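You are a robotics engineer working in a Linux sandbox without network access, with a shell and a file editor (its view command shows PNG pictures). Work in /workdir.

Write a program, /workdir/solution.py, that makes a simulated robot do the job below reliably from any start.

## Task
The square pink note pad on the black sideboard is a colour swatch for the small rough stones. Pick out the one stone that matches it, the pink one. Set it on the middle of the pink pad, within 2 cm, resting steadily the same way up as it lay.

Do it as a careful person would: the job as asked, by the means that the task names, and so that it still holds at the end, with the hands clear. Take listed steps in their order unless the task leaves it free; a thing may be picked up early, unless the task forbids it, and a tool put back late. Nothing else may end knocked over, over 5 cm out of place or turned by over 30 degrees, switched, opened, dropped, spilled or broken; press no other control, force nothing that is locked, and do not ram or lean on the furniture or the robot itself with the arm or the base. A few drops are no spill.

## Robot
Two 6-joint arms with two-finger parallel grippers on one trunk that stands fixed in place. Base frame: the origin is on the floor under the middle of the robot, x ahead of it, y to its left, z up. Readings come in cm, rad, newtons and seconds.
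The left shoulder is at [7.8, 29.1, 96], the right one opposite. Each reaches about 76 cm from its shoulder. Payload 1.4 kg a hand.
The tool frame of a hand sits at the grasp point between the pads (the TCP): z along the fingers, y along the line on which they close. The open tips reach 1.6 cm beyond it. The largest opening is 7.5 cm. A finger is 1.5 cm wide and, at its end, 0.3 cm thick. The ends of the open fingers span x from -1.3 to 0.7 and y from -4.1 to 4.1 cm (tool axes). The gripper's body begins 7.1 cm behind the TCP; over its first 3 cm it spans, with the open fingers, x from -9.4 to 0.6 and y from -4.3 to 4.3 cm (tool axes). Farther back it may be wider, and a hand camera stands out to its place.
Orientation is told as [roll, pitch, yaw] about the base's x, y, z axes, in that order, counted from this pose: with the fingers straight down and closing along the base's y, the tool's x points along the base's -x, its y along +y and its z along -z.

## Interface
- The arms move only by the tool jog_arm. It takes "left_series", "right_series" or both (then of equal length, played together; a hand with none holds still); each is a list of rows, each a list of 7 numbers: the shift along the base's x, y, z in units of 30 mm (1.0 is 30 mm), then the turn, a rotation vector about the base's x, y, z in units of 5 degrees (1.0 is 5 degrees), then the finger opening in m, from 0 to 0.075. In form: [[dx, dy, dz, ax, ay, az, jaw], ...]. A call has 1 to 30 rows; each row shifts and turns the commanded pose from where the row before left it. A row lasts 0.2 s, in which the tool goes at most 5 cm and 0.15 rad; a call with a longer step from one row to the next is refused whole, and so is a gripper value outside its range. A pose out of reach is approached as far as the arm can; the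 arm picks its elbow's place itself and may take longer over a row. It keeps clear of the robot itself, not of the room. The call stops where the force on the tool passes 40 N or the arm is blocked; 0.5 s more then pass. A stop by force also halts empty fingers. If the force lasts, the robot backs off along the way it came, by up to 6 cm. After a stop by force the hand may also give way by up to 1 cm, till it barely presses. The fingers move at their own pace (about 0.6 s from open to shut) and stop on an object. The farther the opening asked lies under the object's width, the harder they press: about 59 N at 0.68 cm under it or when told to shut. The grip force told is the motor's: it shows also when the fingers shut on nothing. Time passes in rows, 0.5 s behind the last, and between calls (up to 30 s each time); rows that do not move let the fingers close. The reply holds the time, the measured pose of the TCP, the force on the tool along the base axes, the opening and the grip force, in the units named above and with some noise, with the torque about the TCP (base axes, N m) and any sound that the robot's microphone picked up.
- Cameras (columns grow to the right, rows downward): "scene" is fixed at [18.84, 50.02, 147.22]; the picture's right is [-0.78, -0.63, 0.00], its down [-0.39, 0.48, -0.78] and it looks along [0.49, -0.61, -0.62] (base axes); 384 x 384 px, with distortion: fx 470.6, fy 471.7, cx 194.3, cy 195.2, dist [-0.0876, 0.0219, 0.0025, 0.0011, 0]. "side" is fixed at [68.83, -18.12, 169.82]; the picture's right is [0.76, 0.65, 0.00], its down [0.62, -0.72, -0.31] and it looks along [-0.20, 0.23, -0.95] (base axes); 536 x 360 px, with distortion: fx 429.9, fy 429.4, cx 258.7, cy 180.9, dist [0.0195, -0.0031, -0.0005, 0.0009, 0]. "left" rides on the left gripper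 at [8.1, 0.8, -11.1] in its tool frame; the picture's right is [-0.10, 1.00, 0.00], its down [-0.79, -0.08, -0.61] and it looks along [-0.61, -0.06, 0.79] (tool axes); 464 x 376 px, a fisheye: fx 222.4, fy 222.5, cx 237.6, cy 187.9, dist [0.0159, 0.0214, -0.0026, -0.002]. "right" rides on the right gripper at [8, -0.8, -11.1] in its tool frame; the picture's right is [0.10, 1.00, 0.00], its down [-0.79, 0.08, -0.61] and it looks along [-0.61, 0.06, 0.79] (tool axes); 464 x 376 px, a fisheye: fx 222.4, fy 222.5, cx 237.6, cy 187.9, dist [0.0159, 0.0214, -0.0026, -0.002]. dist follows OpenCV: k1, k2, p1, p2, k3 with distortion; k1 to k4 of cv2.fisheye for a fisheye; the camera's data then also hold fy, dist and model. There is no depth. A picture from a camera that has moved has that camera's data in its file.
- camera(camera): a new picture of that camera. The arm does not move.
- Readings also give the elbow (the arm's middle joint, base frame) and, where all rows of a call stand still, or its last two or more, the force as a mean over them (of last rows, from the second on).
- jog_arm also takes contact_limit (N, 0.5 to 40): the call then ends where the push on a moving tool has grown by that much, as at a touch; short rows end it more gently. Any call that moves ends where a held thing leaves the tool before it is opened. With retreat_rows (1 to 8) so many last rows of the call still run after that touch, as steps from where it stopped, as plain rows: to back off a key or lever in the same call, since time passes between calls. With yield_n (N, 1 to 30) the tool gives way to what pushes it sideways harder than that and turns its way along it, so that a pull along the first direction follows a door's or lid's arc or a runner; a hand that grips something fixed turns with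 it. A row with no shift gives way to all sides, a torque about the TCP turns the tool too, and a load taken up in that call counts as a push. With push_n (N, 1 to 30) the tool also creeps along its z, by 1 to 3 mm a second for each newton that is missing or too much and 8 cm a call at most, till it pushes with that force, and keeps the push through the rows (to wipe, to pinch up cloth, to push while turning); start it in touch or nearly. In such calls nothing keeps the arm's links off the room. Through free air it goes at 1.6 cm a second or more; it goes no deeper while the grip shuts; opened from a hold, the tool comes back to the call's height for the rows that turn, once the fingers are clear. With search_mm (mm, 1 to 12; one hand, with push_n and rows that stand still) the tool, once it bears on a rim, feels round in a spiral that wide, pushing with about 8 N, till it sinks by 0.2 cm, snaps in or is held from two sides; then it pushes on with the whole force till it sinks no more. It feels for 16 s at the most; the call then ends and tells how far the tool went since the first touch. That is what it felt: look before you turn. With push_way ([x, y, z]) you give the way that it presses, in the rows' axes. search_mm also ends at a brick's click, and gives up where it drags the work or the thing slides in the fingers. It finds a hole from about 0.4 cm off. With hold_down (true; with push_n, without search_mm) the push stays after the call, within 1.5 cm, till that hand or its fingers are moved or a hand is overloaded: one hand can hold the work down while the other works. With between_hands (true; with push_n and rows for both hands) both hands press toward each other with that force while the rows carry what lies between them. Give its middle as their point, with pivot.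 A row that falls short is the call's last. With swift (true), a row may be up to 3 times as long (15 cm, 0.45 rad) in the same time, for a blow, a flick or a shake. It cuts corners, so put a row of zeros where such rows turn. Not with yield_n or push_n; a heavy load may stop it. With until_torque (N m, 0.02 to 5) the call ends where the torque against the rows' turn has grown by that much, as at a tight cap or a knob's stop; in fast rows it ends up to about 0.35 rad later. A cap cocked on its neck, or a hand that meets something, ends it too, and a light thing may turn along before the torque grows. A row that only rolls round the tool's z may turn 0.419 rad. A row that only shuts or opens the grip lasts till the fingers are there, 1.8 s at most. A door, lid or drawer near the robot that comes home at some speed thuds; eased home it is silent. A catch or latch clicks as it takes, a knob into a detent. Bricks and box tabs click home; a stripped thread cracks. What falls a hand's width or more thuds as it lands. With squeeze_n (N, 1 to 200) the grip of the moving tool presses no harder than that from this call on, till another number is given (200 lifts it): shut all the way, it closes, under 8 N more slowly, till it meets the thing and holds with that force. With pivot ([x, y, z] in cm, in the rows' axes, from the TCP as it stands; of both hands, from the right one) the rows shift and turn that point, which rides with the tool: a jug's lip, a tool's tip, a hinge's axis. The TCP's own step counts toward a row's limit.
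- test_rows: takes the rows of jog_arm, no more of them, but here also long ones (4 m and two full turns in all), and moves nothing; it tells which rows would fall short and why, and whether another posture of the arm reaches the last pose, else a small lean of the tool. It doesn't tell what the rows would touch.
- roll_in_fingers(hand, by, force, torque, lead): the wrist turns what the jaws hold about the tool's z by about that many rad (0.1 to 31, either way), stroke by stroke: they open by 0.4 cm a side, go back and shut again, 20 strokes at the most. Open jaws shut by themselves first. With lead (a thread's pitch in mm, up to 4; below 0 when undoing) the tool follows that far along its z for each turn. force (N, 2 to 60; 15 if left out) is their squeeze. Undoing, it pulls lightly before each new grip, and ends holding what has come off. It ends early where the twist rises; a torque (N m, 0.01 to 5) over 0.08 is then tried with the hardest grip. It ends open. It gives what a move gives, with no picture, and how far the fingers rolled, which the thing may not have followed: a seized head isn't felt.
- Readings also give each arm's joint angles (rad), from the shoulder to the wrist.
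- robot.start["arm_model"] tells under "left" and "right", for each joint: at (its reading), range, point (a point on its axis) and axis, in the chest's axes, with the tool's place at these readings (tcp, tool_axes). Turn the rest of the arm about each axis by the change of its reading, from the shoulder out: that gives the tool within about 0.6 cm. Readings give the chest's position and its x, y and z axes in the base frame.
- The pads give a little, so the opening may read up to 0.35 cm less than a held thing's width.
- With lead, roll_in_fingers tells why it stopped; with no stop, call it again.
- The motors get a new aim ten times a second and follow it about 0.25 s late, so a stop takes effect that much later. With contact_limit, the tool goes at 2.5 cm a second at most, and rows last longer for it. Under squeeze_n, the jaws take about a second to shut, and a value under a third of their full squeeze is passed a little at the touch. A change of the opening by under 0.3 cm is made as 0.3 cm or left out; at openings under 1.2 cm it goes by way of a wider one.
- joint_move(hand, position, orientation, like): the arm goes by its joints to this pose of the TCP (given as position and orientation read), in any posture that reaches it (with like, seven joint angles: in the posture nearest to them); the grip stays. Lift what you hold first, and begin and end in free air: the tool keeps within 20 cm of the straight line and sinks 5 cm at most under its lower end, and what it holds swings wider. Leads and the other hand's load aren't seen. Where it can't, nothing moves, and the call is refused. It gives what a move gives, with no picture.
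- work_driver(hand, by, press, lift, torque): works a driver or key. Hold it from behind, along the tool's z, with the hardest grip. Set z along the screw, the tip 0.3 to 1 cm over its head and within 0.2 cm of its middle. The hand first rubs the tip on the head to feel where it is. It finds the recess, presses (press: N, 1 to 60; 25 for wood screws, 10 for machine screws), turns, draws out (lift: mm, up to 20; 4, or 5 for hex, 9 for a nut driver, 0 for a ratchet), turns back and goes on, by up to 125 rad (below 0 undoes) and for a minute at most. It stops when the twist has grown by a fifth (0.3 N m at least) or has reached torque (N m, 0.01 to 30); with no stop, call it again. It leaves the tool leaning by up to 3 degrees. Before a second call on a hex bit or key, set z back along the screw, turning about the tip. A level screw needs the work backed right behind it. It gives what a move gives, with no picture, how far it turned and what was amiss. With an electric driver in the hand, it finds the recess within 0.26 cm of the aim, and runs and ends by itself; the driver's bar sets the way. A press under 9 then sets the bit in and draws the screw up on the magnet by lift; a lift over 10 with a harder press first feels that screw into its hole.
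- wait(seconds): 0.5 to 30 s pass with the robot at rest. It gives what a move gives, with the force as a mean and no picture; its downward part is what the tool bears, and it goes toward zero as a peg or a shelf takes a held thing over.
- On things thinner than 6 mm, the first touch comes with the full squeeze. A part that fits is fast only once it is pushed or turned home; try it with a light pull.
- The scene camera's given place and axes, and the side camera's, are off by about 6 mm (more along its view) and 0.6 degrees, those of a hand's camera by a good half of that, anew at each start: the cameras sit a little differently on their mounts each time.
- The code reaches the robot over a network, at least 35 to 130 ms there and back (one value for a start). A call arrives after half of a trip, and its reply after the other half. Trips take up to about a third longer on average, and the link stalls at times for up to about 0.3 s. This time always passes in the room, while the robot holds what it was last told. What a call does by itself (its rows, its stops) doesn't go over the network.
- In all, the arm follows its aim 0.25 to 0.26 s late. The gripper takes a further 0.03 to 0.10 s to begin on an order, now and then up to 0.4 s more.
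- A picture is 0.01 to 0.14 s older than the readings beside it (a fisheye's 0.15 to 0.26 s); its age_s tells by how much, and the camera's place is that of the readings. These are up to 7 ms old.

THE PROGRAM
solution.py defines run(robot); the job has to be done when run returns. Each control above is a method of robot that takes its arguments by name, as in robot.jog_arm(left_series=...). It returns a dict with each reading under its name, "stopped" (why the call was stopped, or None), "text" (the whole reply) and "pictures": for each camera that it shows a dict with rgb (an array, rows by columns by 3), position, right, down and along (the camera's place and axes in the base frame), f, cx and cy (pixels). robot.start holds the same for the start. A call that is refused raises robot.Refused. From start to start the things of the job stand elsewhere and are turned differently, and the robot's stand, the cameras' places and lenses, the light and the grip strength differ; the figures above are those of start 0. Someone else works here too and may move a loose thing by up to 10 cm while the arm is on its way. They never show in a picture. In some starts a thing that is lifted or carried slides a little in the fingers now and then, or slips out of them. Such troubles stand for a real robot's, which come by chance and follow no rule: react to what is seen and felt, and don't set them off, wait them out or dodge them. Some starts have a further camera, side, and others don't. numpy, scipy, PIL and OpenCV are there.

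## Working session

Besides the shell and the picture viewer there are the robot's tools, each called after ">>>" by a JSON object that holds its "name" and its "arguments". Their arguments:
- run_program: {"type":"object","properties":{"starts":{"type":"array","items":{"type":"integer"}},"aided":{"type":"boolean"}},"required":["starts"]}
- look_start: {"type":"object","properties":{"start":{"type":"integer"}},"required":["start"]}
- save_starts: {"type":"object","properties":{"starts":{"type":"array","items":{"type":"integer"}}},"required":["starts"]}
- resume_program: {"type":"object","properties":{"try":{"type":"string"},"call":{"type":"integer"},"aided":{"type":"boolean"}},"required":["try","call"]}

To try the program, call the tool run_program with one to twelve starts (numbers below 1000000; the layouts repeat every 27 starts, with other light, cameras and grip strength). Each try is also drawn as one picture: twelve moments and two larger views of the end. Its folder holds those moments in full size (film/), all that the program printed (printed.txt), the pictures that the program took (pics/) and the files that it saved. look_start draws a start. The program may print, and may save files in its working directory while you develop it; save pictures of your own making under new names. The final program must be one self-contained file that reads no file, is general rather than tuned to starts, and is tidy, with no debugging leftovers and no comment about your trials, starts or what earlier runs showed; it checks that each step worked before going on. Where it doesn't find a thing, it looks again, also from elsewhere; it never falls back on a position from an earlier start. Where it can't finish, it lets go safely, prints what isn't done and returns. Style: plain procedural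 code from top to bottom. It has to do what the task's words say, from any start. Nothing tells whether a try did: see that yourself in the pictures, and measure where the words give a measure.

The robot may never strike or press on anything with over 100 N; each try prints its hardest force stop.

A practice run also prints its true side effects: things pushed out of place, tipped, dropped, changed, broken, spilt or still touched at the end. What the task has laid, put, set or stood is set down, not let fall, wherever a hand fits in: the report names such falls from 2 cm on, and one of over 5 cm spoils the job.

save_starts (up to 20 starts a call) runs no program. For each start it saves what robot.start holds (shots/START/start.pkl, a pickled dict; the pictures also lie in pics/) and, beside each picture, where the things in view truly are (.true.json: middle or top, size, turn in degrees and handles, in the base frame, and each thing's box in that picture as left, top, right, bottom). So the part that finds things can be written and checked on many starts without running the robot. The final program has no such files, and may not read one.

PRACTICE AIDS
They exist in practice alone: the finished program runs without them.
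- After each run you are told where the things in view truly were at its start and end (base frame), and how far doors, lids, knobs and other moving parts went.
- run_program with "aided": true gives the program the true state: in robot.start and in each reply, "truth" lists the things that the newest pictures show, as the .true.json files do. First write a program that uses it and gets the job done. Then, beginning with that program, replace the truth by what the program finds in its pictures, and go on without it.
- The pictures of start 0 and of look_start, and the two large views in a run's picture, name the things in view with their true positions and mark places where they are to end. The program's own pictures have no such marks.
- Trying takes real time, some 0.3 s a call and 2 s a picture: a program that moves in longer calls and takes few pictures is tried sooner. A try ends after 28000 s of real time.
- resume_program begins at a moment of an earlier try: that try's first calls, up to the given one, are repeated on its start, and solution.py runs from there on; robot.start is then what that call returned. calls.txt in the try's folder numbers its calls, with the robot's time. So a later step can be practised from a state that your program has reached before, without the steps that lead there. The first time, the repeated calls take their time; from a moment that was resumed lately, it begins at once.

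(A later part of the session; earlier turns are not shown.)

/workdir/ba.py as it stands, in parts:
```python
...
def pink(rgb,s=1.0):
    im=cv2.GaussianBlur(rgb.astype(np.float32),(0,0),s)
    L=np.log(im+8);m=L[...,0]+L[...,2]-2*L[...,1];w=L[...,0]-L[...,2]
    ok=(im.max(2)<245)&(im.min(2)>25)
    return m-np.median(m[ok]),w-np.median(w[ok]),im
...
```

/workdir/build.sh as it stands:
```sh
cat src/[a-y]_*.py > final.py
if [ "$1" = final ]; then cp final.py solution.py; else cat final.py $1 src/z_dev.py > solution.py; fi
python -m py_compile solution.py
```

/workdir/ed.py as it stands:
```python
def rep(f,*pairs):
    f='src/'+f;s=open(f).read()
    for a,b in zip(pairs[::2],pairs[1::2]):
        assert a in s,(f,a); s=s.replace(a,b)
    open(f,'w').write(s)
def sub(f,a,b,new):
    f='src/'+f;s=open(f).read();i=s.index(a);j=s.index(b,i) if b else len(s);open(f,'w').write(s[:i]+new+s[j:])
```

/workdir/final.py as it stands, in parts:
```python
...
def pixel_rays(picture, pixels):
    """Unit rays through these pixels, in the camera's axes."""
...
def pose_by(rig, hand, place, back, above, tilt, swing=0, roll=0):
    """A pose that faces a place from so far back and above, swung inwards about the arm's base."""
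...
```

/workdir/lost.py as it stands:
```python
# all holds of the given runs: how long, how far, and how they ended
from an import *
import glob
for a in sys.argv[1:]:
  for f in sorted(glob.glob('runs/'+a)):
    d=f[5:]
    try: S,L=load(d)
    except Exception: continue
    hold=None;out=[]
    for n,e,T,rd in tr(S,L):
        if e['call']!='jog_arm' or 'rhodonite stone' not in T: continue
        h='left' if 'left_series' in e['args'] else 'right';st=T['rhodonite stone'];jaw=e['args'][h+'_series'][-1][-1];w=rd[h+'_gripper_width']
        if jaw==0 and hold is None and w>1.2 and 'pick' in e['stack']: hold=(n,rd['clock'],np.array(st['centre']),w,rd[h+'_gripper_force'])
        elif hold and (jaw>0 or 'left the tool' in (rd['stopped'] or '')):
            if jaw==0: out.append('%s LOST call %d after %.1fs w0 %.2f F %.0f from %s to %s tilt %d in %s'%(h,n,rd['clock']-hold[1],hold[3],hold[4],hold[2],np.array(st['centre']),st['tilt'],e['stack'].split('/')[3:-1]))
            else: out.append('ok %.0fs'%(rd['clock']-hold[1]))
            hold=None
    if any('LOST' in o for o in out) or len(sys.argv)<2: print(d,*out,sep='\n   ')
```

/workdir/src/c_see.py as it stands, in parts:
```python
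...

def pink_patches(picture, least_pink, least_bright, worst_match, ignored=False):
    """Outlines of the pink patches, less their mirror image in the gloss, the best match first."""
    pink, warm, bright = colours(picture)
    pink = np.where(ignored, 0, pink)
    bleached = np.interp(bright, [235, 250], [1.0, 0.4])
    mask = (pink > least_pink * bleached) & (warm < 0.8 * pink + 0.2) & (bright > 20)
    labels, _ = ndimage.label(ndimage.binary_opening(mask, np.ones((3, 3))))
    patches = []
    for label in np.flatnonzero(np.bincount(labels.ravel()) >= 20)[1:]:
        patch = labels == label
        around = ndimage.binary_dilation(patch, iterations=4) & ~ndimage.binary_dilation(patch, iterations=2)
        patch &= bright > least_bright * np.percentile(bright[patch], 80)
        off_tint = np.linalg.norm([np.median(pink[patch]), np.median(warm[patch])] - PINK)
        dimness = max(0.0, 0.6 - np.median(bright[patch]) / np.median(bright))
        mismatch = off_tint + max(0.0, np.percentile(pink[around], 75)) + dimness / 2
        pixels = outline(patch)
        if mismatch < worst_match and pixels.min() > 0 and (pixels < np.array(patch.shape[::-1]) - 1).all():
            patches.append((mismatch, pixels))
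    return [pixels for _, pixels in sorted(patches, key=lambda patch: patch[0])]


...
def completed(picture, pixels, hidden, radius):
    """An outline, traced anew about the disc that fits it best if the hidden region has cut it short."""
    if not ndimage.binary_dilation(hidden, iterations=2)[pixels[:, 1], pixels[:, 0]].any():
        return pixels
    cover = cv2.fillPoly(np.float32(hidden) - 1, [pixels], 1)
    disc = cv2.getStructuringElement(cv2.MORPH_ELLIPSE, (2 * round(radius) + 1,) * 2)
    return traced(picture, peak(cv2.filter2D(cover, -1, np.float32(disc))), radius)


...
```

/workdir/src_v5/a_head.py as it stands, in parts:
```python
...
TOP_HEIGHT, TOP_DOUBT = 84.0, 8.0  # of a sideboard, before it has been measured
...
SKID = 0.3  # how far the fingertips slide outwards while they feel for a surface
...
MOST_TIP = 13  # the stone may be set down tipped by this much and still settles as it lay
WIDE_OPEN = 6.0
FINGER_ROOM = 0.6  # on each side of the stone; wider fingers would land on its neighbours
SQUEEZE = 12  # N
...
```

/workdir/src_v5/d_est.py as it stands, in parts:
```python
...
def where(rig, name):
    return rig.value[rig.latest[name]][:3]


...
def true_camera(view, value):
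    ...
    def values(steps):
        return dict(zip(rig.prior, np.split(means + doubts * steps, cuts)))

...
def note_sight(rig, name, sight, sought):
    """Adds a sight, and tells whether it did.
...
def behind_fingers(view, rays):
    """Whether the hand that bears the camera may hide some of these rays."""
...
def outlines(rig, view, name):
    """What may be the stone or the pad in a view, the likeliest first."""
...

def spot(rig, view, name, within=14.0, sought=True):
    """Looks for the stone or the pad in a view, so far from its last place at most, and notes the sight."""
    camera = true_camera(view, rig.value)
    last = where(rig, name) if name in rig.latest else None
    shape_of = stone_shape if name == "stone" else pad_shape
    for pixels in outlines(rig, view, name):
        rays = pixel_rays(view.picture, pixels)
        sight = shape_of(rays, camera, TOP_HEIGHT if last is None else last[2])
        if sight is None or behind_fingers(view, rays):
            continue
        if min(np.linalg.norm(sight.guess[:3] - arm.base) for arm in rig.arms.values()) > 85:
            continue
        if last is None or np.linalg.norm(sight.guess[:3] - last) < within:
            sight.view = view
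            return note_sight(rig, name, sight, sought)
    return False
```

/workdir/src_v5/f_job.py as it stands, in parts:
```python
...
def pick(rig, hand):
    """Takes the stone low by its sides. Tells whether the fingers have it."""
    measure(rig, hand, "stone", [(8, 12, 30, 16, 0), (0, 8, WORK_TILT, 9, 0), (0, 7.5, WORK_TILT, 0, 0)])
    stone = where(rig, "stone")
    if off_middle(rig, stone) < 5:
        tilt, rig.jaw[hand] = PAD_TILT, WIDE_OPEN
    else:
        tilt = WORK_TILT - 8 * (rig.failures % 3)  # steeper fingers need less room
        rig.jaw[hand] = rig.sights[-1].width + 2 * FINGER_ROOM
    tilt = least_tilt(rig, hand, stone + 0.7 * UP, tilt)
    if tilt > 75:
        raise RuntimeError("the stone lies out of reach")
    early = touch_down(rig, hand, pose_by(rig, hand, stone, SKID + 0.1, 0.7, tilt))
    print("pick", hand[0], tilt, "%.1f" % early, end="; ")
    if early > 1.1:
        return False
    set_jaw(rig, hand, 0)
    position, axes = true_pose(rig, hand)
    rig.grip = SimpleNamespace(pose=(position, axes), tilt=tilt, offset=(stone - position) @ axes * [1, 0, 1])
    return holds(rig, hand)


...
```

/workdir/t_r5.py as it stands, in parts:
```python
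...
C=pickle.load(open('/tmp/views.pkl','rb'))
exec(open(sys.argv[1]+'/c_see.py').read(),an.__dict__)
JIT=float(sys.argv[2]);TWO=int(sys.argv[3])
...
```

```bash
cd /workdir && export OMP_NUM_THREADS=1 OPENBLAS_NUM_THREADS=1; python - <<'EOF'
from ed import *
rep('c_see.py','''        mismatch = off_tint + max(0.0, np.percentile(pink[around], 75)) + dimness / 2
''','''        mismatch = off_tint + max(0.0, np.percentile(pink[around], 75)) + dimness / 2
        if cut_short(patch, hidden):  # its surround tells nothing then, so the tint has to be the truer
            mismatch = 2.2 * off_tint
''','worst_match, ignored=False)','worst_match, hidden=False)','np.where(ignored, 0, pink)','np.where(hidden, 0, pink)',
'def pink_patches','''def cut_short(patch, hidden):
    return (ndimage.binary_dilation(patch, iterations=2) & hidden).any()


def pink_patches''',
'''    if not ndimage.binary_dilation(hidden, iterations=2)[pixels[:, 1], pixels[:, 0]].any():
        return pixels
    cover = cv2.fillPoly(np.float32(hidden) - 1, [pixels], 1)
''','''    cover = cv2.fillPoly(np.float32(hidden) - 1, [pixels], 1)
    if not cut_short(cover > 0, hidden):
        return pixels
''')
sub('d_est.py','def spot',None,'''def spot(rig, view, name, within=14.0, sought=True):
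    """Looks for the stone or the pad in a view, so far from its last place at most, and notes the sight.

    What shows close to the last place goes first.
    """
    camera = true_camera(view, rig.value)
    last = where(rig, name) if name in rig.latest else None
    shape_of = stone_shape if name == "stone" else pad_shape
    sights = []
    for pixels in outlines(rig, view, name):
        rays = pixel_rays(view.picture, pixels)
        sight = shape_of(rays, camera, TOP_HEIGHT if last is None else last[2])
        if sight is None or behind_fingers(view, rays):
            continue
        sight.view, sight.shift = view, 0.0 if last is None else np.linalg.norm(sight.guess[:3] - last)
        if sight.shift < within and min(np.linalg.norm(sight.guess[:3] - arm.base) for arm in rig.arms.values()) < 85:
            sights.append(sight)
    return bool(sights) and note_sight(rig, name, min(sights, key=lambda sight: sight.shift > 3.5), sought)
''')
rep('f_job.py','pose_by(rig, hand, stone, SKID + 0.1, 0.7, tilt)','pose_by(rig, hand, stone, SKID + GRIP_BACK, 0.7, tilt)')
rep('a_head.py','WIDE_OPEN = 6.0\n','GRIP_BACK = 0.65  # slanting fingers cross the stone\'s middle this far beyond the grasp point\nWIDE_OPEN = 6.0\n')
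EOF
sh build.sh; python t_r5.py src 0 1 v | grep -v 022_start39;python t_r5.py src 0.8 1; cat t_grip.py | head -30
```

```text
on 742 none 2 wrong 6 err 50/90 [0.32 0.80]
rim 129 none 5 wrong 0 err 50/90 [0.49 1.15]
beside 58 none 0 wrong 0 err 50/90 [0.56 1.61]
far 312 none 55 wrong 0 err 50/90 [0.63 1.16]
460 025_start45 103 transfer/transfer/pick/measure gl 0 off 2.7 [nan nan]
463 025_start45 109 transfer/transfer/pick/measure gl 0 off 2.7 [nan nan]
466 025_start45 115 transfer/transfer/pick/measure gl 0 off 2.7 [nan nan]
469 025_start45 121 transfer/transfer/pick/measure gl 0 off 2.7 [nan nan]
472 025_start45 127 transfer/transfer/pick/measure gl 0 off 2.7 [nan nan]
870 026_start47 273 transfer/transfer/pick/measure gl 0 off 2.2 [nan nan]
on 742 none 2 wrong 7 err 50/90 [0.31 0.79]
rim 129 none 2 wrong 0 err 50/90 [0.51 1.21]
beside 58 none 0 wrong 0 err 50/90 [0.55 1.54]
far 312 none 55 wrong 0 err 50/90 [0.63 1.16]
from refc import *
np.set_printoptions(precision=1,suppress=True,sign='+')
for a in sys.argv[1:]:
  for f in sorted(glob.glob('runs/'+a)):
    d=f[5:];S,L=load(d);E=[(n,e,dict(T),rd) for n,e,T,rd in tr(S,L) if e['call']!='note'];v=None
    for (n,e,T,rd),(n2,e2,T2,rd2) in zip(E,E[1:]):
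        if e2['stack'].endswith('pick/set_jaw/jog') and 'right_series' in e2['args']:
            if v is None: v,m,k=calib(S,L,'right')
            h='right';p,R=tpose(S,rd,h,v);q,_=tpose(S,rd,h,e['value']);hd=np.arctan2(R[1,2],R[0,2]);Z=turn(UP*hd)
            st=T['rhodonite stone'];X=np.array(st['centre'])
            print(d[:3],d[9:],n,'t%.0f'%np.degrees(np.arccos(-R[2,2])),'ref',(p-X)@Z,'est',(q-e['value'][e['latest']['stone']][:3])@Z,'yaw %4.0f'%((st['yaw']-np.degrees(hd)+180)%360-180),'T%d'%st['tilt'],'w',rd2[h+'_gripper_width'],'mv',np.subtract(T2['rhodonite stone']['centre'],X)@Z,'T%d'%T2['rhodonite stone']['tilt'], 'FAIL' if rd2[h+'_gripper_width']<1.2 else '')
```

>>> {"name": "run_program", "arguments": {"starts": [11,50,51,53,55,57,58,60,61,62,63,64], "aided": true}}

```text
start 11: the program ran to its end; ended at 115 s after 63 calls; force stops 0; side effects: none; picture: runs/028_start11/film.png
truly, at the start (base frame, cm): rhodonite stone middle [66.4, 6.1, 83.5], turned -144.0 degrees; sticky notes middle [62.3, -17.0, 82.5], turned -145.0 degrees; quartz stone middle [64.7, 1.1, 83.5], turned -72.0 degrees; malachite stone middle [59.5, -40.0, 82.9], turned -90.0 degrees; quartz stone middle [69.0, -2.0, 83.7], turned 0.0 degrees; coral piece middle [63.4, 21.3, 86.8], turned -90.0 degrees
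truly, at the end (base frame, cm): rhodonite stone middle [62.0, -16.8, 84.0], turned -175.0 degrees; sticky notes middle [62.3, -17.0, 82.5], turned -145.0 degrees; malachite stone middle [59.5, -40.0, 82.9], turned -90.0 degrees; coral piece middle [63.4, 21.3, 86.8], turned -90.0 degrees; table flag middle [66.5, -45.7, 105.5], turned 40.0 degrees
truly, parts that move: salt lamp switch turns from 0 (shut) to 50 (open) degrees: 50 at the start, 50 to 50 on the way, 50 at the end; black sideboard top drawer slides from 0 (shut) to 280 (open) mm: 0 at the start, 0 to 0 on the way, 0 at the end
pick l 50 0.3; set 0.2; off 0.6

start 50: the program ran to its end; ended at 152 s after 80 calls; force stops 0; side effects: none; picture: runs/028_start50/film.png
truly, at the start (base frame, cm): rhodonite stone middle [66.4, 6.1, 83.5], turned -144.0 degrees; sticky notes middle [59.1, -18.1, 82.5], turned 179.0 degrees; coral piece middle [63.4, 21.3, 86.8], turned -90.0 degrees; quartz stone middle [64.7, 1.1, 83.5], turned -72.0 degrees; malachite stone middle [59.5, -40.0, 82.9], turned -90.0 degrees; stone dish middle [69.0, 2.5, 83.9], turned -90.0 degrees; quartz stone middle [69.0, -2.0, 83.7], turned 0.0 degrees
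truly, at the end (base frame, cm): rhodonite stone middle [59.3, -17.7, 84.0], turned -179.0 degrees; sticky notes middle [59.1, -18.1, 82.5], turned 179.0 degrees; malachite stone middle [59.5, -40.0, 82.9], turned -90.0 degrees; coral piece middle [63.4, 21.3, 86.8], turned -90.0 degrees; table flag middle [66.5, -45.7, 105.5], turned 40.0 degrees
truly, parts that move: salt lamp switch turns from 0 (shut) to 50 (open) degrees: 50 at the start, 50 to 50 on the way, 50 at the end; black sideboard top drawer slides from 0 (shut) to 280 (open) mm: 0 at the start, 0 to 0 on the way, 0 at the end
pick l 50 -0.2; LOST; off 25.4
T0 like 0.90; pick l 50 -0.1; set -0.2; off 0.5

start 51: the program ran to its end; ended at 96 s after 49 calls; force stops 0; side effects: none; picture: runs/028_start51/film.png
truly, at the start (base frame, cm): rhodonite stone middle [66.4, 6.1, 83.5], turned -144.0 degrees; sticky notes middle [61.2, -18.2, 82.5], turned -85.0 degrees; malachite stone middle [59.5, -40.0, 82.9], turned -90.0 degrees; quartz stone middle [64.7, 1.1, 83.5], turned -72.0 degrees; coral piece middle [63.4, 21.3, 86.8], turned -90.0 degrees
truly, at the end (base frame, cm): rhodonite stone middle [61.3, -17.8, 84.0], turned -179.0 degrees; sticky notes middle [61.2, -18.2, 82.5], turned -85.0 degrees; malachite stone middle [59.5, -40.0, 82.9], turned -90.0 degrees; coral piece middle [63.4, 21.3, 86.8], turned -90.0 degrees; table flag middle [66.5, -45.7, 105.5], turned 40.0 degrees
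truly, parts that move: black sideboard top drawer slides from 0 (shut) to 280 (open) mm: 0 at the start, 0 to 0 on the way, 0 at the end
pick l 50 0.1; set -0.2; off 0.4

start 53: the program ran to its end; ended at 101 s after 55 calls; force stops 0; side effects: none; picture: runs/028_start53/film.png
truly, at the start (base frame, cm): rhodonite stone middle [66.4, 11.1, 83.5], turned -144.0 degrees; sticky notes middle [60.8, -17.0, 82.5], turned -52.0 degrees; malachite stone middle [59.5, -35.0, 82.9], turned -90.0 degrees; coral piece middle [63.4, 26.3, 86.8], turned -90.0 degrees
truly, at the end (base frame, cm): rhodonite stone middle [61.0, -17.1, 84.0], turned -179.0 degrees; sticky notes middle [60.7, -17.1, 82.5], turned -52.0 degrees; malachite stone middle [59.5, -35.0, 82.9], turned -90.0 degrees; coral piece middle [63.4, 26.3, 86.8], turned -90.0 degrees; table flag middle [66.5, -40.7, 105.5], turned 40.0 degrees; pyrite cluster middle [62.8, -47.5, 83.9], turned -90.0 degrees
truly, parts that move: salt lamp switch turns from 0 (shut) to 50 (open) degrees: 50 at the start, 50 to 50 on the way, 50 at the end; black sideboard top drawer slides from 0 (shut) to 280 (open) mm: 0 at the start, 0 to 0 on the way, 0 at the end
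pick l 50 -0.1; set -0.2; off 0.2

start 55: the program ran to its end; ended at 103 s after 55 calls; force stops 0; side effects: none; picture: runs/028_start55/film.png
truly, at the start (base frame, cm): rhodonite stone middle [66.4, 11.1, 83.5], turned -144.0 degrees; sticky notes middle [60.0, -12.9, 82.5], turned 85.0 degrees; coral piece middle [63.4, 26.3, 86.8], turned -90.0 degrees; quartz stone middle [64.7, 6.1, 83.5], turned -72.0 degrees; malachite stone middle [59.5, -35.0, 82.9], turned -90.0 degrees; stone dish middle [69.0, 7.5, 83.9], turned -90.0 degrees; quartz stone middle [69.0, 3.0, 83.7], turned 0.0 degrees; obsidian stone middle [71.6, 11.1, 83.6], turned 144.0 degrees
truly, at the end (base frame, cm): rhodonite stone middle [59.3, -12.5, 84.0], turned -175.0 degrees; sticky notes middle [60.0, -12.9, 82.5], turned 85.0 degrees; malachite stone middle [59.5, -35.0, 82.9], turned -90.0 degrees; coral piece middle [63.4, 26.3, 86.8], turned -90.0 degrees; table flag middle [66.5, -40.7, 105.5], turned 40.0 degrees; pyrite cluster middle [62.8, -47.5, 83.9], turned -90.0 degrees
truly, parts that move: salt lamp switch turns from 0 (shut) to 50 (open) degrees: 50 at the start, 50 to 50 on the way, 50 at the end; black sideboard top drawer slides from 0 (shut) to 280 (open) mm: 0 at the start, 0 to 0 on the way, 0 at the end
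pick l 50 0.0; set -0.2; off 0.9

start 57: the program ran to its end; ended at 89 s after 46 calls; force stops 0; side effects: none; picture: runs/028_start57/film.png
truly, at the start (base frame, cm): rhodonite stone middle [66.4, 16.1, 83.5], turned -144.0 degrees; sticky notes middle [60.2, -9.5, 82.5], turned 42.0 degrees; quartz stone middle [64.7, 11.1, 83.5], turned -72.0 degrees; coral piece middle [63.4, 31.3, 86.8], turned -90.0 degrees; stone dish middle [69.0, 12.5, 83.9], turned -90.0 degrees; quartz stone middle [69.0, 8.0, 83.7], turned 0.0 degrees; malachite stone middle [59.5, -30.0, 82.9], turned -90.0 degrees
truly, at the end (base frame, cm): rhodonite stone middle [60.7, -9.3, 84.0], turned -174.0 degrees; sticky notes middle [60.2, -9.5, 82.5], turned 42.0 degrees; malachite stone middle [59.5, -30.0, 82.9], turned -90.0 degrees; coral piece middle [63.4, 31.3, 86.8], turned -90.0 degrees; table flag middle [66.5, -35.7, 105.5], turned 40.0 degrees; pyrite cluster middle [62.8, -42.5, 83.9], turned -90.0 degrees; small pot middle [60.5, -53.0, 85.1], turned -90.0 degrees
truly, parts that move: salt lamp switch turns from 0 (shut) to 50 (open) degrees: 50 at the start, 50 to 50 on the way, 50 at the end; black sideboard top drawer slides from 0 (shut) to 280 (open) mm: 0 at the start, 0 to 0 on the way, 0 at the end
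pick l 50 0.3; set 0.2; off 0.6

start 58: the program ran to its end; ended at 92 s after 50 calls; force stops 0; side effects: none; picture: runs/028_start58/film.png
truly, at the start (base frame, cm): rhodonite stone middle [66.4, 16.1, 83.5], turned -144.0 degrees; sticky notes middle [60.9, -6.7, 82.5], turned 158.0 degrees; quartz stone middle [64.7, 11.1, 83.5], turned -72.0 degrees; coral piece middle [63.4, 31.3, 86.8], turned -90.0 degrees; stone dish middle [69.0, 12.5, 83.9], turned -90.0 degrees; quartz stone middle [69.0, 8.0, 83.7], turned 0.0 degrees; malachite stone middle [59.5, -30.0, 82.9], turned -90.0 degrees; obsidian stone middle [71.6, 16.1, 83.6], turned 144.0 degrees
truly, at the end (base frame, cm): rhodonite stone middle [61.0, -6.3, 84.0], turned -168.0 degrees; sticky notes middle [60.9, -6.7, 82.5], turned 159.0 degrees; malachite stone middle [59.5, -30.0, 82.9], turned -90.0 degrees; coral piece middle [63.4, 31.3, 86.8], turned -90.0 degrees; table flag middle [66.5, -35.7, 105.5], turned 40.0 degrees; pyrite cluster middle [62.8, -42.5, 83.9], turned -90.0 degrees; small pot middle [60.5, -53.0, 85.1], turned -90.0 degrees
truly, parts that move: black sideboard top drawer slides from 0 (shut) to 280 (open) mm: 0 at the start, 0 to 0 on the way, 0 at the end
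pick l 50 0.5; set 0.4; off 0.4

start 60: the program ran to its end; ended at 106 s after 55 calls; force stops 0; side effects: none; picture: runs/028_start60/film.png
truly, at the start (base frame, cm): rhodonite stone middle [66.4, 6.1, 83.5], turned -144.0 degrees; sticky notes middle [59.9, -17.1, 82.5], turned -35.0 degrees; coral piece middle [63.4, 21.3, 86.8], turned -90.0 degrees
truly, at the end (base frame, cm): rhodonite stone middle [59.7, -17.3, 84.0], turned -179.0 degrees; sticky notes middle [59.9, -17.1, 82.5], turned -35.0 degrees; malachite stone middle [59.5, -40.0, 82.9], turned -90.0 degrees; coral piece middle [63.4, 21.3, 86.8], turned -90.0 degrees; table flag middle [66.5, -45.7, 105.5], turned 40.0 degrees
truly, parts that move: salt lamp switch turns from 0 (shut) to 50 (open) degrees: 50 at the start, 50 to 50 on the way, 50 at the end; black sideboard top drawer slides from 0 (shut) to 280 (open) mm: 0 at the start, 0 to 0 on the way, 0 at the end
pick l 50 -0.1; set -0.0; off 0.5

start 61: the program ran to its end; ended at 204 s after 101 calls; force stops 0; side effects: none; picture: runs/028_start61/film.png
truly, at the start (base frame, cm): rhodonite stone middle [66.4, 16.1, 83.5], turned -144.0 degrees; sticky notes middle [61.3, -17.1, 82.5], turned -83.0 degrees; quartz stone middle [64.7, 11.1, 83.5], turned -72.0 degrees; coral piece middle [63.4, 31.3, 86.8], turned -90.0 degrees; stone dish middle [69.0, 12.5, 83.9], turned -90.0 degrees; quartz stone middle [69.0, 8.0, 83.7], turned 0.0 degrees; malachite stone middle [59.5, -30.0, 82.9], turned -90.0 degrees
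truly, at the end (base frame, cm): rhodonite stone middle [61.8, -17.4, 84.0], turned 173.0 degrees; sticky notes middle [61.3, -17.1, 82.5], turned -83.0 degrees; malachite stone middle [59.5, -30.0, 82.9], turned -90.0 degrees; coral piece middle [63.4, 31.3, 86.8], turned -90.0 degrees; table flag middle [66.5, -35.7, 105.5], turned 40.0 degrees; pyrite cluster middle [62.9, -42.5, 83.9], turned -90.0 degrees; small pot middle [60.5, -53.0, 85.1], turned -90.0 degrees
truly, parts that move: salt lamp switch turns from 0 (shut) to 50 (open) degrees: 50 at the start, 50 to 50 on the way, 50 at the end; black sideboard top drawer slides from 0 (shut) to 280 (open) mm: 0 at the start, 0 to 0 on the way, 0 at the end
pick l 50 0.4; LOST; off 34.1
T0 like 0.90; pick l 50 0.3; LOST; off 34.9
T0 like 0.90; pick l 50 0.8; set 0.6; off 0.6

start 62: the program ran to its end; ended at 96 s after 52 calls; force stops 0; side effects: none; picture: runs/028_start62/film.png
truly, at the start (base frame, cm): rhodonite stone middle [51.4, 16.1, 83.5], turned -144.0 degrees; sticky notes middle [48.0, -11.8, 82.5], turned 16.0 degrees; coral piece middle [48.4, 31.3, 86.8], turned -90.0 degrees; malachite stone middle [44.5, -30.0, 82.9], turned -90.0 degrees; quartz stone middle [49.7, 11.1, 83.5], turned -72.0 degrees; pile of bulletins middle [58.9, 51.2, 86.3], turned -93.0 degrees; salt lamp middle [61.0, -12.5, 92.2], turned -90.0 degrees; table flag middle [51.5, -35.7, 105.5], turned 40.0 degrees; quartz stone middle [54.0, 8.0, 83.7], turned 0.0 degrees; document folder middle [59.0, 51.0, 83.7], turned -88.0 degrees; stone dish middle [54.0, 12.5, 83.9], turned -90.0 degrees; agate stone middle [58.3, 11.1, 83.4], turned 72.0 degrees; pyrite cluster middle [47.9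, -42.5, 83.9], turned -90.0 degrees; obsidian stone middle [56.6, 16.1, 83.6], turned 144.0 degrees
truly, at the end (base frame, cm): rhodonite stone middle [48.6, -11.9, 84.0], turned 180.0 degrees; sticky notes middle [48.0, -11.8, 82.5], turned 16.0 degrees; malachite stone middle [44.5, -30.0, 82.9], turned -90.0 degrees; table flag middle [51.5, -35.7, 105.5], turned 40.0 degrees; coral piece middle [48.4, 31.3, 86.8], turned -90.0 degrees; pyrite cluster middle [47.9, -42.5, 83.9], turned -90.0 degrees; small pot middle [45.5, -53.0, 85.1], turned -90.0 degrees; table flag middle [53.5, -51.2, 105.5], turned 40.0 degrees; quartz stone middle [49.7, 11.1, 83.5], turned -72.0 degrees; stone dish middle [54.0, 12.5, 83.9], turned -90.0 degrees; obsidian stone middle [56.6, 16.1, 83.6], turned 144.0 degrees; quartz stone middle [54.0, 8.0, 83.7], turned 0.0 degrees; salt lamp middle [61.0, -12.5, 92.2], turned -90.0 degrees; cactus carving middle [65.0, -28.0, 89.5], turned -30.0 degrees; agate stone middle [58.3, 11.1, 83.4], turned 72.0 degrees; pile of bulletins middle [58.9, 51.2, 86.3], turned -93.0 degrees
truly, parts that move: black sideboard top drawer slides from 0 (shut) to 280 (open) mm: 0 at the start, 0 to 0 on the way, 0 at the end
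pick l 50 -0.5; set -0.4; off 0.6

start 63: the program ran to its end; ended at 97 s after 52 calls; force stops 0; side effects: none; picture: runs/028_start63/film.png
truly, at the start (base frame, cm): rhodonite stone middle [66.4, 11.1, 83.5], turned -144.0 degrees; sticky notes middle [59.8, -17.3, 82.5], turned -148.0 degrees; coral piece middle [63.4, 26.3, 86.8], turned -90.0 degrees; quartz stone middle [64.7, 6.1, 83.5], turned -72.0 degrees; malachite stone middle [59.5, -35.0, 82.9], turned -90.0 degrees; stone dish middle [69.0, 7.5, 83.9], turned -90.0 degrees; quartz stone middle [69.0, 3.0, 83.7], turned 0.0 degrees; obsidian stone middle [71.6, 11.1, 83.6], turned 144.0 degrees
truly, at the end (base frame, cm): rhodonite stone middle [60.0, -17.0, 84.0], turned -179.0 degrees; sticky notes middle [59.8, -17.3, 82.5], turned -148.0 degrees; malachite stone middle [59.5, -35.0, 82.9], turned -90.0 degrees; coral piece middle [63.4, 26.3, 86.8], turned -90.0 degrees; table flag middle [66.5, -40.7, 105.5], turned 40.0 degrees; pyrite cluster middle [62.8, -47.5, 83.9], turned -90.0 degrees
truly, parts that move: salt lamp switch turns from 0 (shut) to 50 (open) degrees: 50 at the start, 50 to 50 on the way, 50 at the end; black sideboard top drawer slides from 0 (shut) to 280 (open) mm: 0 at the start, 0 to 0 on the way, 0 at the end
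pick l 50 0.3; set 0.0; off 0.5

start 64: the program ran to its end; ended at 94 s after 48 calls; force stops 0; side effects: none; picture: runs/028_start64/film.png
truly, at the start (base frame, cm): rhodonite stone middle [66.4, 16.1, 83.5], turned -144.0 degrees; sticky notes middle [59.3, -15.8, 82.5], turned -18.0 degrees; coral piece middle [63.4, 31.3, 86.8], turned -90.0 degrees; malachite stone middle [59.5, -30.0, 82.9], turned -90.0 degrees
truly, at the end (base frame, cm): rhodonite stone middle [59.5, -16.1, 84.0], turned -175.0 degrees; sticky notes middle [59.6, -16.2, 82.5], turned -17.0 degrees; malachite stone middle [59.5, -30.0, 82.9], turned -90.0 degrees; coral piece middle [63.4, 31.3, 86.8], turned -90.0 degrees; table flag middle [66.5, -35.7, 105.5], turned 40.0 degrees; pyrite cluster middle [62.8, -42.5, 83.9], turned -90.0 degrees
truly, parts that move: salt lamp switch turns from 0 (shut) to 50 (open) degrees: 50 at the start, 50 to 50 on the way, 50 at the end; black sideboard top drawer slides from 0 (shut) to 280 (open) mm: 0 at the start, 0 to 0 on the way, 0 at the end
pick l 50 -0.1; set -0.3; off 0.3
```

```bash
cd /workdir && export OMP_NUM_THREADS=1 OPENBLAS_NUM_THREADS=1; python t_first.py '028*'; python lost.py '028*'; python an.py 028_start61 j 12 101 | cut -c1-170 | grep -v "touch_down \[" 
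```

```text
028_start62   24 tilt 50 ref -0.70 -0.17  0.02 est -0.87  0.11  0.24 jaw 4.3 w 2.83 F 15 mv -0.02  0.41 t0 yaw -125 ok
028_start53   23 tilt 52 ref -0.63  0.02  0.32 est -0.52 -0.13  0.60 jaw 4.3 w 2.90 F 15 mv -0.19 -0.06 t1 yaw -127 ok
028_start11   28 tilt 51 ref -0.34  0.14  0.36 est -0.57 -0.03  0.98 jaw 4.5 w 2.78 F 14 mv -0.21 -0.30 t1 yaw -123 ok
028_start64   23 tilt 50 ref -0.29 -0.06  0.24 est -0.60 -0.03  0.62 jaw 4.2 w 2.86 F  8 mv  0.02 -0.10 t1 yaw -131 ok
028_start51   22 tilt 51 ref -0.16 -0.04  0.28 est -0.78 -0.02  0.76 jaw 4.4 w 2.81 F  8 mv -0.04  0.09 t1 yaw -122 ok
028_start60   25 tilt 50 ref -0.12 -0.12  0.30 est -0.50 -0.03  0.62 jaw 4.4 w 2.81 F 12 mv -0.07 -0.35 t0 yaw -122 ok
028_start61   47 tilt 51 ref -0.12 -0.02  0.64 est -0.35 -0.09  0.96 jaw 4.2 w 2.81 F 14 mv  0.02 -0.10 t0 yaw -144 LOST 2.1
028_start50   23 tilt 51 ref -0.10 -0.23  0.23 est -0.45 -0.08  0.50 jaw 4.4 w 2.86 F 12 mv -0.32 -0.02 t0 yaw -122 LOST 3.0
028_start58   22 tilt 53 ref -0.04  0.21  0.67 est -0.26 -0.11  1.18 jaw 4.3 w 2.73 F 13 mv -0.08 -0.12 t1 yaw -131 ok
028_start61   22 tilt 51 ref -0.02 -0.23  0.67 est -0.34 -0.23  1.09 jaw 4.3 w 2.81 F 13 mv -0.05 -0.22 t0 yaw -131 LOST 2.0
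028_start61   71 tilt 52 ref -0.01 -0.19  1.22 est -0.38 -0.31  1.39 jaw 4.0 w 2.83 F 13 mv  0.04 -0.20 t0 yaw -151 ok
028_start63   22 tilt 51 ref  0.06 -0.01  0.33 est -0.56 -0.14  0.97 jaw 4.5 w 2.78 F 15 mv  0.26  0.19 t2 yaw -127 ok
028_start50   50 tilt 51 ref  0.07 -0.25  0.20 est -0.41 -0.17  0.54 jaw 4.2 w 2.80 F 13 mv -0.09 -0.04 t0 yaw -136 ok
028_start57   22 tilt 50 ref  0.12 -0.22  0.40 est -0.54 -0.16  1.02 jaw 4.3 w 2.78 F 13 mv  0.10  0.02 t1 yaw -131 ok
028_start55   28 tilt 51 ref  0.19 -0.28 -0.07 est -0.58 -0.03  0.74 jaw 4.5 w 2.77 F 14 mv -0.13  0.07 t3 yaw -126 ok
028_start50
   left LOST call 25 after 3.0s w0 2.86 F 12 from [66.1  6.2 83.5] to [66.2  6.1 83.5] tilt 0 in ['rise', 'settle', 'move']
   ok 35s
028_start61
   left LOST call 24 after 2.0s w0 2.81 F 13 from [66.3 15.9 83.5] to [65.0 16.6 83.5] tilt 0 in ['rise', 'settle', 'move']
   left LOST call 49 after 2.1s w0 2.81 F 14 from [65.0 16.5 83.5] to [64.0 17.4 83.5] tilt 0 in ['rise', 'settle', 'move']
   ok 36s
12 l transfer/pick/measure [66.5 15.8 90.8] t50 w 5.99 lag [-0.0  0.2 -0.7] st [66.4, 16.1, 83.5] 0  
14 l transfer/pick/touch_down/settle [66.0 16.2 85.8] t51 w 4.3 lag [-0.1  0.2 -0.7] st [66.4, 16.1, 83.5] 0  
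23 l transfer/pick/set_jaw [66.3 16.0 84.4] t51 w 2.81 lag [-0.5  0.4 -0.3] st [66.3, 15.9, 83.5] 0  
24 l transfer/deliver/rise/settle [66.7 15.7 88.4] t55 w 1.57 lag [0.4 0.1 1.4] st [65.0, 16.6, 83.5] 0 stopped in row 6 (left hand): the held thing left the tool;  
25 l transfer/let_go/set_jaw [66.6 15.8 88.3] t54 w 4.0 lag [ 0.1 -0.0  0.1] st [65.0, 16.6, 83.5] 0  
26 l transfer/let_go/rise/settle [67.0 15.8 94.1] t60 w 4.0 lag [ 0.1 -0.1  1.2] st [65.0, 16.6, 83.5] 0  
27 l survey/measure [ 52.5  19.2 100.7] t30 w 5.99 lag [-0.1 -0.1  0.3] st [65.0, 16.6, 83.5] 0  
29 l survey/measure [ 55.0 -11.4  97.2] t49 w 5.99 lag [-0.2 -0.2 -0.8] st [65.0, 16.6, 83.5] 0  
31 l top_face/measure [64.5  7.7 90.5] t40 w 3.01 lag [0.1 0.1 0.7] st [65.0, 16.6, 83.5] 0  
33 l transfer/pick/measure [52.6  4.5 95.4] t30 w 5.99 lag [-0.3  0.1  0.6] st [65.0, 16.6, 83.5] 0  
35 l transfer/pick/measure [62.2  7.6 91.2] t50 w 5.99 lag [-0.1  0.1 -0.7] st [65.0, 16.6, 83.5] 0  
37 l transfer/pick/measure [64.9 16.6 90.6] t49 w 5.99 lag [ 0.0  0.1 -0.6] st [65.0, 16.6, 83.5] 0  
39 l transfer/pick/touch_down/settle [64.7 16.8 86.0] t52 w 4.19 lag [-0.3  0.1 -1.0] st [65.0, 16.6, 83.5] 0  
48 l transfer/pick/set_jaw [64.8 16.7 84.2] t51 w 2.81 lag [-0.6  0.2 -0.5] st [65.0, 16.5, 83.5] 0  
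49 l transfer/deliver/rise/settle [65.4 16.6 88.6] t55 w 1.46 lag [ 0.2 -0.0  1.0] st [64.0, 17.4, 83.5] 0 stopped in row 6 (left hand): the held thing left the tool;  
50 l transfer/let_go/set_jaw [65.4 16.6 88.6] t55 w 3.94 lag [0.0 0.0 0.0] st [64.0, 17.4, 83.5] 0  
51 l transfer/let_go/rise/settle [65.8 16.5 94.3] t61 w 3.94 lag [ 0.0 -0.0  1.2] st [64.0, 17.4, 83.5] 0  
52 l survey/measure [ 51.2  19.7 100.1] t30 w 6.05 lag [-0.1  0.1  0.8] st [64.0, 17.4, 83.5] 0  
54 l survey/measure [ 54.9 -11.3  96.8] t49 w 6.05 lag [-0.0 -0.2 -0.7] st [64.0, 17.4, 83.5] 0  
56 l top_face/measure [63.9  8.5 90.3] t40 w 3.04 lag [0.0 0.2 0.9] st [64.0, 17.4, 83.5] 0  
58 l transfer/pick/measure [51.8  5.5 95.1] t30 w 6.05 lag [-0.1  0.1  0.8] st [64.0, 17.4, 83.5] 0  
60 l transfer/pick/measure [61.6  8.5 91.1] t50 w 6.05 lag [ 0.0  0.1 -0.8] st [64.0, 17.4, 83.5] 0  
62 l transfer/pick/measure [64.0 17.3 90.1] t49 w 6.05 lag [ 0.2  0.2 -0.3] st [64.0, 17.4, 83.5] 0  
64 l transfer/pick/touch_down/settle [63.6 17.4 85.9] t52 w 3.98 lag [-0.1  0.3 -0.8] st [64.0, 17.4, 83.5] 0  
72 l transfer/pick/set_jaw [63.8 17.4 84.6] t52 w 2.83 lag [-0.4  0.4 -0.1] st [64.0, 17.2, 83.5] 0  
73 l transfer/deliver/rise/settle [64.2 17.2 88.5] t55 w 2.83 lag [ 0.4 -0.0  1.5] st [64.4, 17.1, 87.4] 3  
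74 l transfer/deliver/rise/settle [64.6 17.2 89.2] t56 w 2.83 lag [0.3 0.0 1.3] st [64.8, 17.0, 88.1] 4  
75 l transfer/deliver/settle [62.1 -8.7 88.3] t52 w 2.83 lag [ 0.1 -0.2 -0.2] st [62.2, -8.8, 87.0] 0  
76 l transfer/deliver/settle [62.1 -8.9 89.6] t53 w 2.83 lag [ 0.0 -0.1  1.1] st [62.3, -9.1, 88.2] 1  
78 l transfer/deliver/touch_down/settle [ 61.4 -16.7  85.8] t63 w 2.83 lag [-0.1 -0.2 -0.3] st [61.7, -16.9, 84.6] 11  
79 l transfer/deliver/touch_down/settle [ 61.3 -16.9  86.6] t64 w 2.83 lag [ 0.1 -0.3  1.7] st [61.6, -17.1, 85.3] 11  
93 l transfer/let_go/set_jaw [ 61.5 -17.0  85.2] t64 w 4.3 lag [-0.4  0.0  0.2] st [61.8, -17.4, 84.0] 0  
94 l transfer/let_go/rise/settle [ 62.0 -17.4  90.7] t68 w 4.3 lag [0.0 0.0 1.6] st [61.8, -17.4, 84.0] 0  
95 l transfer/let_go/rise/settle [ 62.0 -17.3  91.3] t69 w 4.3 lag [0.0 0.0 1.4] st [61.8, -17.4, 84.0] 0  
96 l survey/measure [ 50.9  -7.8 100.2] t40 w 6.01 lag [-0.3  0.1 -0.2] st [61.8, -17.4, 84.0] 0  
98 l survey/measure [ 54.8 -11.2  96.5] t48 w 6.01 lag [-0.0 -0.2 -0.5] st [61.8, -17.4, 84.0] 0  
100 l park [51.9 -8.6 99.3] t48 w 6.01 lag [-0.2  0.0  0.5] st [61.8, -17.4, 84.0] 0  
101 l park [ 26.4  29.8 101.6] t1 w 6.01 lag [-0.3  0.2  0.1] st [61.8, -17.4, 84.0] 0  
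```

```bash
cd /workdir && cat x_force.py; cp -r src src_v6; sh build.sh x_force.py
```

```text
# practice only: after the first delivery, turn the stone over twice regardless of its looks, then let the program recover
_like = likeness
FORCED = [2]
_transfer = transfer
def transfer(rig, hand):
    if rig.upset and FORCED[0] > 0 and hand == 'right': FORCED[0] -= 1
    _transfer(rig, hand)
    if FORCED[0] > 0 and off_middle(rig, where(rig, "stone")) < 4: rig.upset = True
def likeness(a, b):
    s = _like(a, b)
    return s - 1 if FORCED[0] > 0 else s
```

>>> {"name": "run_program", "arguments": {"starts": [65,66,67,68,69,70], "aided": true}}

```text
start 65: the program ran to its end; ended at 774 s after 344 calls; force stops 0; side effects: none; picture: runs/029_start65/film.png
truly, at the start (base frame, cm): rhodonite stone middle [66.4, 6.1, 83.5], turned -144.0 degrees; sticky notes middle [62.3, -17.0, 82.5], turned -145.0 degrees; malachite stone middle [59.5, -40.0, 82.9], turned -90.0 degrees; quartz stone middle [64.7, 1.1, 83.5], turned -72.0 degrees; coral piece middle [63.4, 21.3, 86.8], turned -90.0 degrees
truly, at the end (base frame, cm): rhodonite stone middle [64.0, -18.2, 84.0], turned -178.0 degrees; sticky notes middle [63.5, -18.4, 82.5], turned -146.0 degrees; malachite stone middle [59.5, -40.0, 82.9], turned -90.0 degrees; coral piece middle [63.4, 21.3, 86.8], turned -90.0 degrees; table flag middle [66.5, -45.7, 105.5], turned 40.0 degrees
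truly, parts that move: black sideboard top drawer slides from 0 (shut) to 280 (open) mm: 0 at the start, 0 to 0 on the way, 0 at the end; salt lamp switch turns from 0 (shut) to 50 (open) degrees: 50 at the start, 50 to 50 on the way, 50 at the end
pick l 50 0.5; set 0.3; off 1.2
T0 like -0.16; pick r 58 -0.5; NO GRIP; off 2.8
T0 like -0.16; pick r 58 -0.2; turn 0.4; off 2.6
T172 like 0.50; pick r 58 -0.6; turn 0.1; off 0.3
T80 like 0.44; pick r 58 -0.7; turn 0.2; off 1.6
T69 like 0.45; pick r 58 -0.7; turn -0.1; off 1.1
T172 like 0.50; pick r 58 -0.3; turn -0.0; off 2.5
T0 like 0.77; pick r 58 -0.4; set -0.3; off 0.4

start 66: the program ran to its end; ended at 379 s after 185 calls; force stops 0; side effects: none; picture: runs/029_start66/film.png
truly, at the start (base frame, cm): rhodonite stone middle [66.4, 16.1, 83.5], turned -144.0 degrees; sticky notes middle [62.6, -12.0, 82.5], turned 59.0 degrees; malachite stone middle [59.5, -30.0, 82.9], turned -90.0 degrees; quartz stone middle [64.7, 11.1, 83.5], turned -72.0 degrees; coral piece middle [63.4, 31.3, 86.8], turned -90.0 degrees; table flag middle [66.5, -35.7, 105.5], turned 40.0 degrees; stone dish middle [69.0, 12.5, 83.9], turned -90.0 degrees; quartz stone middle [69.0, 8.0, 83.7], turned 0.0 degrees
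truly, at the end (base frame, cm): rhodonite stone middle [63.7, -12.6, 84.0], turned -171.0 degrees; sticky notes middle [63.8, -12.4, 82.5], turned 56.0 degrees; malachite stone middle [59.5, -30.0, 82.9], turned -90.0 degrees; coral piece middle [63.4, 31.3, 86.8], turned -90.0 degrees; table flag middle [66.5, -35.7, 105.5], turned 40.0 degrees; pyrite cluster middle [62.8, -42.5, 83.9], turned -90.0 degrees; small pot middle [60.5, -53.0, 85.1], turned -90.0 degrees
truly, parts that move: salt lamp switch turns from 0 (shut) to 50 (open) degrees: 50 at the start, 50 to 50 on the way, 50 at the end; black sideboard top drawer slides from 0 (shut) to 280 (open) mm: 0 at the start, 0 to 0 on the way, 0 at the end
pick l 50 -0.5; set -0.5; off 0.5
T0 like -0.15; pick r 58 -0.1; turn 0.0; off 1.9
T172 like -0.49; pick r 58 -0.2; turn 0.3; off 2.7
T0 like 0.83; pick r 58 0.0; set -0.1; off 0.4

start 67: the program ran to its end; ended at 477 s after 231 calls; force stops 0; side effects: none; picture: runs/029_start67/film.png
truly, at the start (base frame, cm): rhodonite stone middle [66.4, 11.1, 83.5], turned -144.0 degrees; sticky notes middle [59.4, -13.8, 82.5], turned 173.0 degrees; coral piece middle [63.4, 26.3, 86.8], turned -90.0 degrees; quartz stone middle [64.7, 6.1, 83.5], turned -72.0 degrees; malachite stone middle [59.5, -35.0, 82.9], turned -90.0 degrees; stone dish middle [69.0, 7.5, 83.9], turned -90.0 degrees; quartz stone middle [69.0, 3.0, 83.7], turned 0.0 degrees; obsidian stone middle [71.6, 11.1, 83.6], turned 144.0 degrees
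truly, at the end (base frame, cm): rhodonite stone middle [59.9, -13.6, 84.0], turned -138.0 degrees; sticky notes middle [59.7, -13.9, 82.5], turned 173.0 degrees; malachite stone middle [59.5, -35.0, 82.9], turned -90.0 degrees; coral piece middle [63.4, 26.3, 86.8], turned -90.0 degrees; table flag middle [66.5, -40.7, 105.5], turned 40.0 degrees; pyrite cluster middle [62.8, -47.5, 83.9], turned -90.0 degrees
truly, parts that move: black sideboard top drawer slides from 0 (shut) to 280 (open) mm: 0 at the start, 0 to 0 on the way, 0 at the end; salt lamp switch turns from 0 (shut) to 50 (open) degrees: 50 at the start, 50 to 50 on the way, 50 at the end
pick l 50 0.3; set 0.3; off 0.9
T0 like -0.28; pick r 58 -0.2; turn 0.1; off 0.7
T87 like -0.50; pick r 58 -0.5; turn 0.1; off 1.0
T118 like 0.48; pick r 58 -0.5; turn -0.3; off 1.3
T0 like 0.78; pick r 58 -0.3; set -0.4; off 0.3

start 68: the program ran to its end; ended at 432 s after 211 calls; force stops 0; side effects: none; picture: runs/029_start68/film.png
truly, at the start (base frame, cm): rhodonite stone middle [61.4, 11.1, 83.5], turned -144.0 degrees; sticky notes middle [57.5, -11.1, 82.5], turned 61.0 degrees; coral piece middle [58.4, 26.3, 86.8], turned -90.0 degrees; quartz stone middle [59.7, 6.1, 83.5], turned -72.0 degrees; stone dish middle [64.0, 7.5, 83.9], turned -90.0 degrees; quartz stone middle [64.0, 3.0, 83.7], turned 0.0 degrees; obsidian stone middle [66.6, 11.1, 83.6], turned 144.0 degrees; malachite stone middle [54.5, -35.0, 82.9], turned -90.0 degrees; agate stone middle [68.3, 6.1, 83.4], turned 72.0 degrees
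truly, at the end (base frame, cm): rhodonite stone middle [58.7, -11.2, 84.0], turned -170.0 degrees; sticky notes middle [58.1, -11.5, 82.5], turned 59.0 degrees; malachite stone middle [54.5, -35.0, 82.9], turned -90.0 degrees; coral piece middle [58.4, 26.3, 86.8], turned -90.0 degrees; table flag middle [61.5, -40.7, 105.5], turned 40.0 degrees; pyrite cluster middle [57.9, -47.5, 83.9], turned -90.0 degrees; small pot middle [55.5, -58.0, 85.1], turned -90.0 degrees
truly, parts that move: salt lamp switch turns from 0 (shut) to 50 (open) degrees: 50 at the start, 50 to 50 on the way, 50 at the end; black sideboard top drawer slides from 0 (shut) to 280 (open) mm: 0 at the start, 0 to 0 on the way, 0 at the end
pick l 50 0.1; set -0.1; off 0.3
T0 like -0.24; pick r 58 -0.2; turn -0.9; off 1.9
T172 like -0.51; pick r 58 -0.4; LOST; off 2.3
T169 like 0.49; pick r 58 -0.4; turn -0.7; off 1.3
T0 like 0.89; pick r 58 -0.3; set -0.3; off 0.8

start 69: the program ran to its end; ended at 391 s after 197 calls; force stops 0; side effects: none; picture: runs/029_start69/film.png
truly, at the start (base frame, cm): rhodonite stone middle [66.4, 16.1, 83.5], turned -144.0 degrees; sticky notes middle [60.9, -6.0, 82.5], turned 88.0 degrees; quartz stone middle [64.7, 11.1, 83.5], turned -72.0 degrees; coral piece middle [63.4, 31.3, 86.8], turned -90.0 degrees; malachite stone middle [59.5, -30.0, 82.9], turned -90.0 degrees; stone dish middle [69.0, 12.5, 83.9], turned -90.0 degrees; quartz stone middle [69.0, 8.0, 83.7], turned 0.0 degrees
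truly, at the end (base frame, cm): rhodonite stone middle [61.4, -5.0, 84.0], turned -110.0 degrees; sticky notes middle [61.2, -5.7, 82.5], turned 88.0 degrees; malachite stone middle [59.5, -30.0, 82.9], turned -90.0 degrees; coral piece middle [63.4, 31.3, 86.8], turned -90.0 degrees; table flag middle [66.5, -35.7, 105.5], turned 40.0 degrees; pyrite cluster middle [62.9, -42.5, 83.9], turned -90.0 degrees; small pot middle [60.5, -53.0, 85.1], turned -90.0 degrees
truly, parts that move: black sideboard top drawer slides from 0 (shut) to 280 (open) mm: 0 at the start, 0 to 0 on the way, 0 at the end; salt lamp switch turns from 0 (shut) to 50 (open) degrees: 50 at the start, 50 to 50 on the way, 50 at the end
pick l 50 -0.0; set -0.4; off 0.8
T0 like -0.20; pick r 58 -0.2; turn 0.2; off 3.6
T0 like -0.09; pick r 58 0.2; turn -0.5; off 0.1
T118 like 0.46; pick r 58 -0.3; turn 0.2; off 0.5
T0 like 0.86;

start 70: the program ran to its end; ended at 1388 s after 479 calls; force stops 0; side effects: none; picture: runs/029_start70/film.png
truly, at the start (base frame, cm): rhodonite stone middle [61.4, 16.1, 83.5], turned -144.0 degrees; sticky notes middle [55.6, -6.3, 82.5], turned 87.0 degrees; coral piece middle [58.4, 31.3, 86.8], turned -90.0 degrees; quartz stone middle [59.7, 11.1, 83.5], turned -72.0 degrees; stone dish middle [64.0, 12.5, 83.9], turned -90.0 degrees; malachite stone middle [54.5, -30.0, 82.9], turned -90.0 degrees; quartz stone middle [64.0, 8.0, 83.7], turned 0.0 degrees; obsidian stone middle [66.6, 16.1, 83.6], turned 144.0 degrees; agate stone middle [68.3, 11.1, 83.4], turned 72.0 degrees
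truly, at the end (base frame, cm): rhodonite stone middle [55.8, -6.3, 84.0], turned -48.0 degrees; sticky notes middle [56.4, -6.4, 82.5], turned 86.0 degrees; malachite stone middle [54.5, -30.0, 82.9], turned -90.0 degrees; coral piece middle [58.4, 31.3, 86.8], turned -90.0 degrees; table flag middle [61.5, -35.7, 105.5], turned 40.0 degrees; pyrite cluster middle [57.8, -42.5, 83.9], turned -90.0 degrees; quartz stone middle [59.7, 11.1, 83.5], turned -72.0 degrees; small pot middle [55.5, -53.0, 85.1], turned -90.0 degrees; table flag middle [63.5, -51.2, 105.5], turned 40.0 degrees; stone dish middle [64.0, 12.5, 83.9], turned -90.0 degrees
truly, parts that move: salt lamp switch turns from 0 (shut) to 50 (open) degrees: 50 at the start, 50 to 50 on the way, 50 at the end; black sideboard top drawer slides from 0 (shut) to 280 (open) mm: 0 at the start, 0 to 0 on the way, 0 at the end
UNSEEN pad 9 14; MOVED pad [ 82.88 -80.6   -2.55] t 18.0; pick l 50 -0.0; set -0.3; off 0.4
T0 like -0.41; pick r 58 0.2; turn 0.4; off 0.7
T69 like -0.54; pick r 58 -0.2; turn -0.2; off 1.5
T118 like 0.48; pick r 58 -0.1; turn -0.3; off 1.0
T0 like 0.61; UNSEEN stone 0 8; pick r 58 0.1; turn 0.8; off 2.7
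T169 like 0.48; pick r 58 0.1; turn -0.1; off 0.9
T118 like 0.45; pick r 58 -0.1; turn 0.0; off 1.2
T87 like 0.52; pick r 58 -0.2; turn -0.5; off 0.6
T172 like 0.56; pick r 58 -0.1; turn 0.0; off 2.2
T0 like 0.48; pick r 58 0.1; turn inf; LOST; off 3.7
T0 like 0.62; pick r 58 0.3; set -0.1; off 0.6
```

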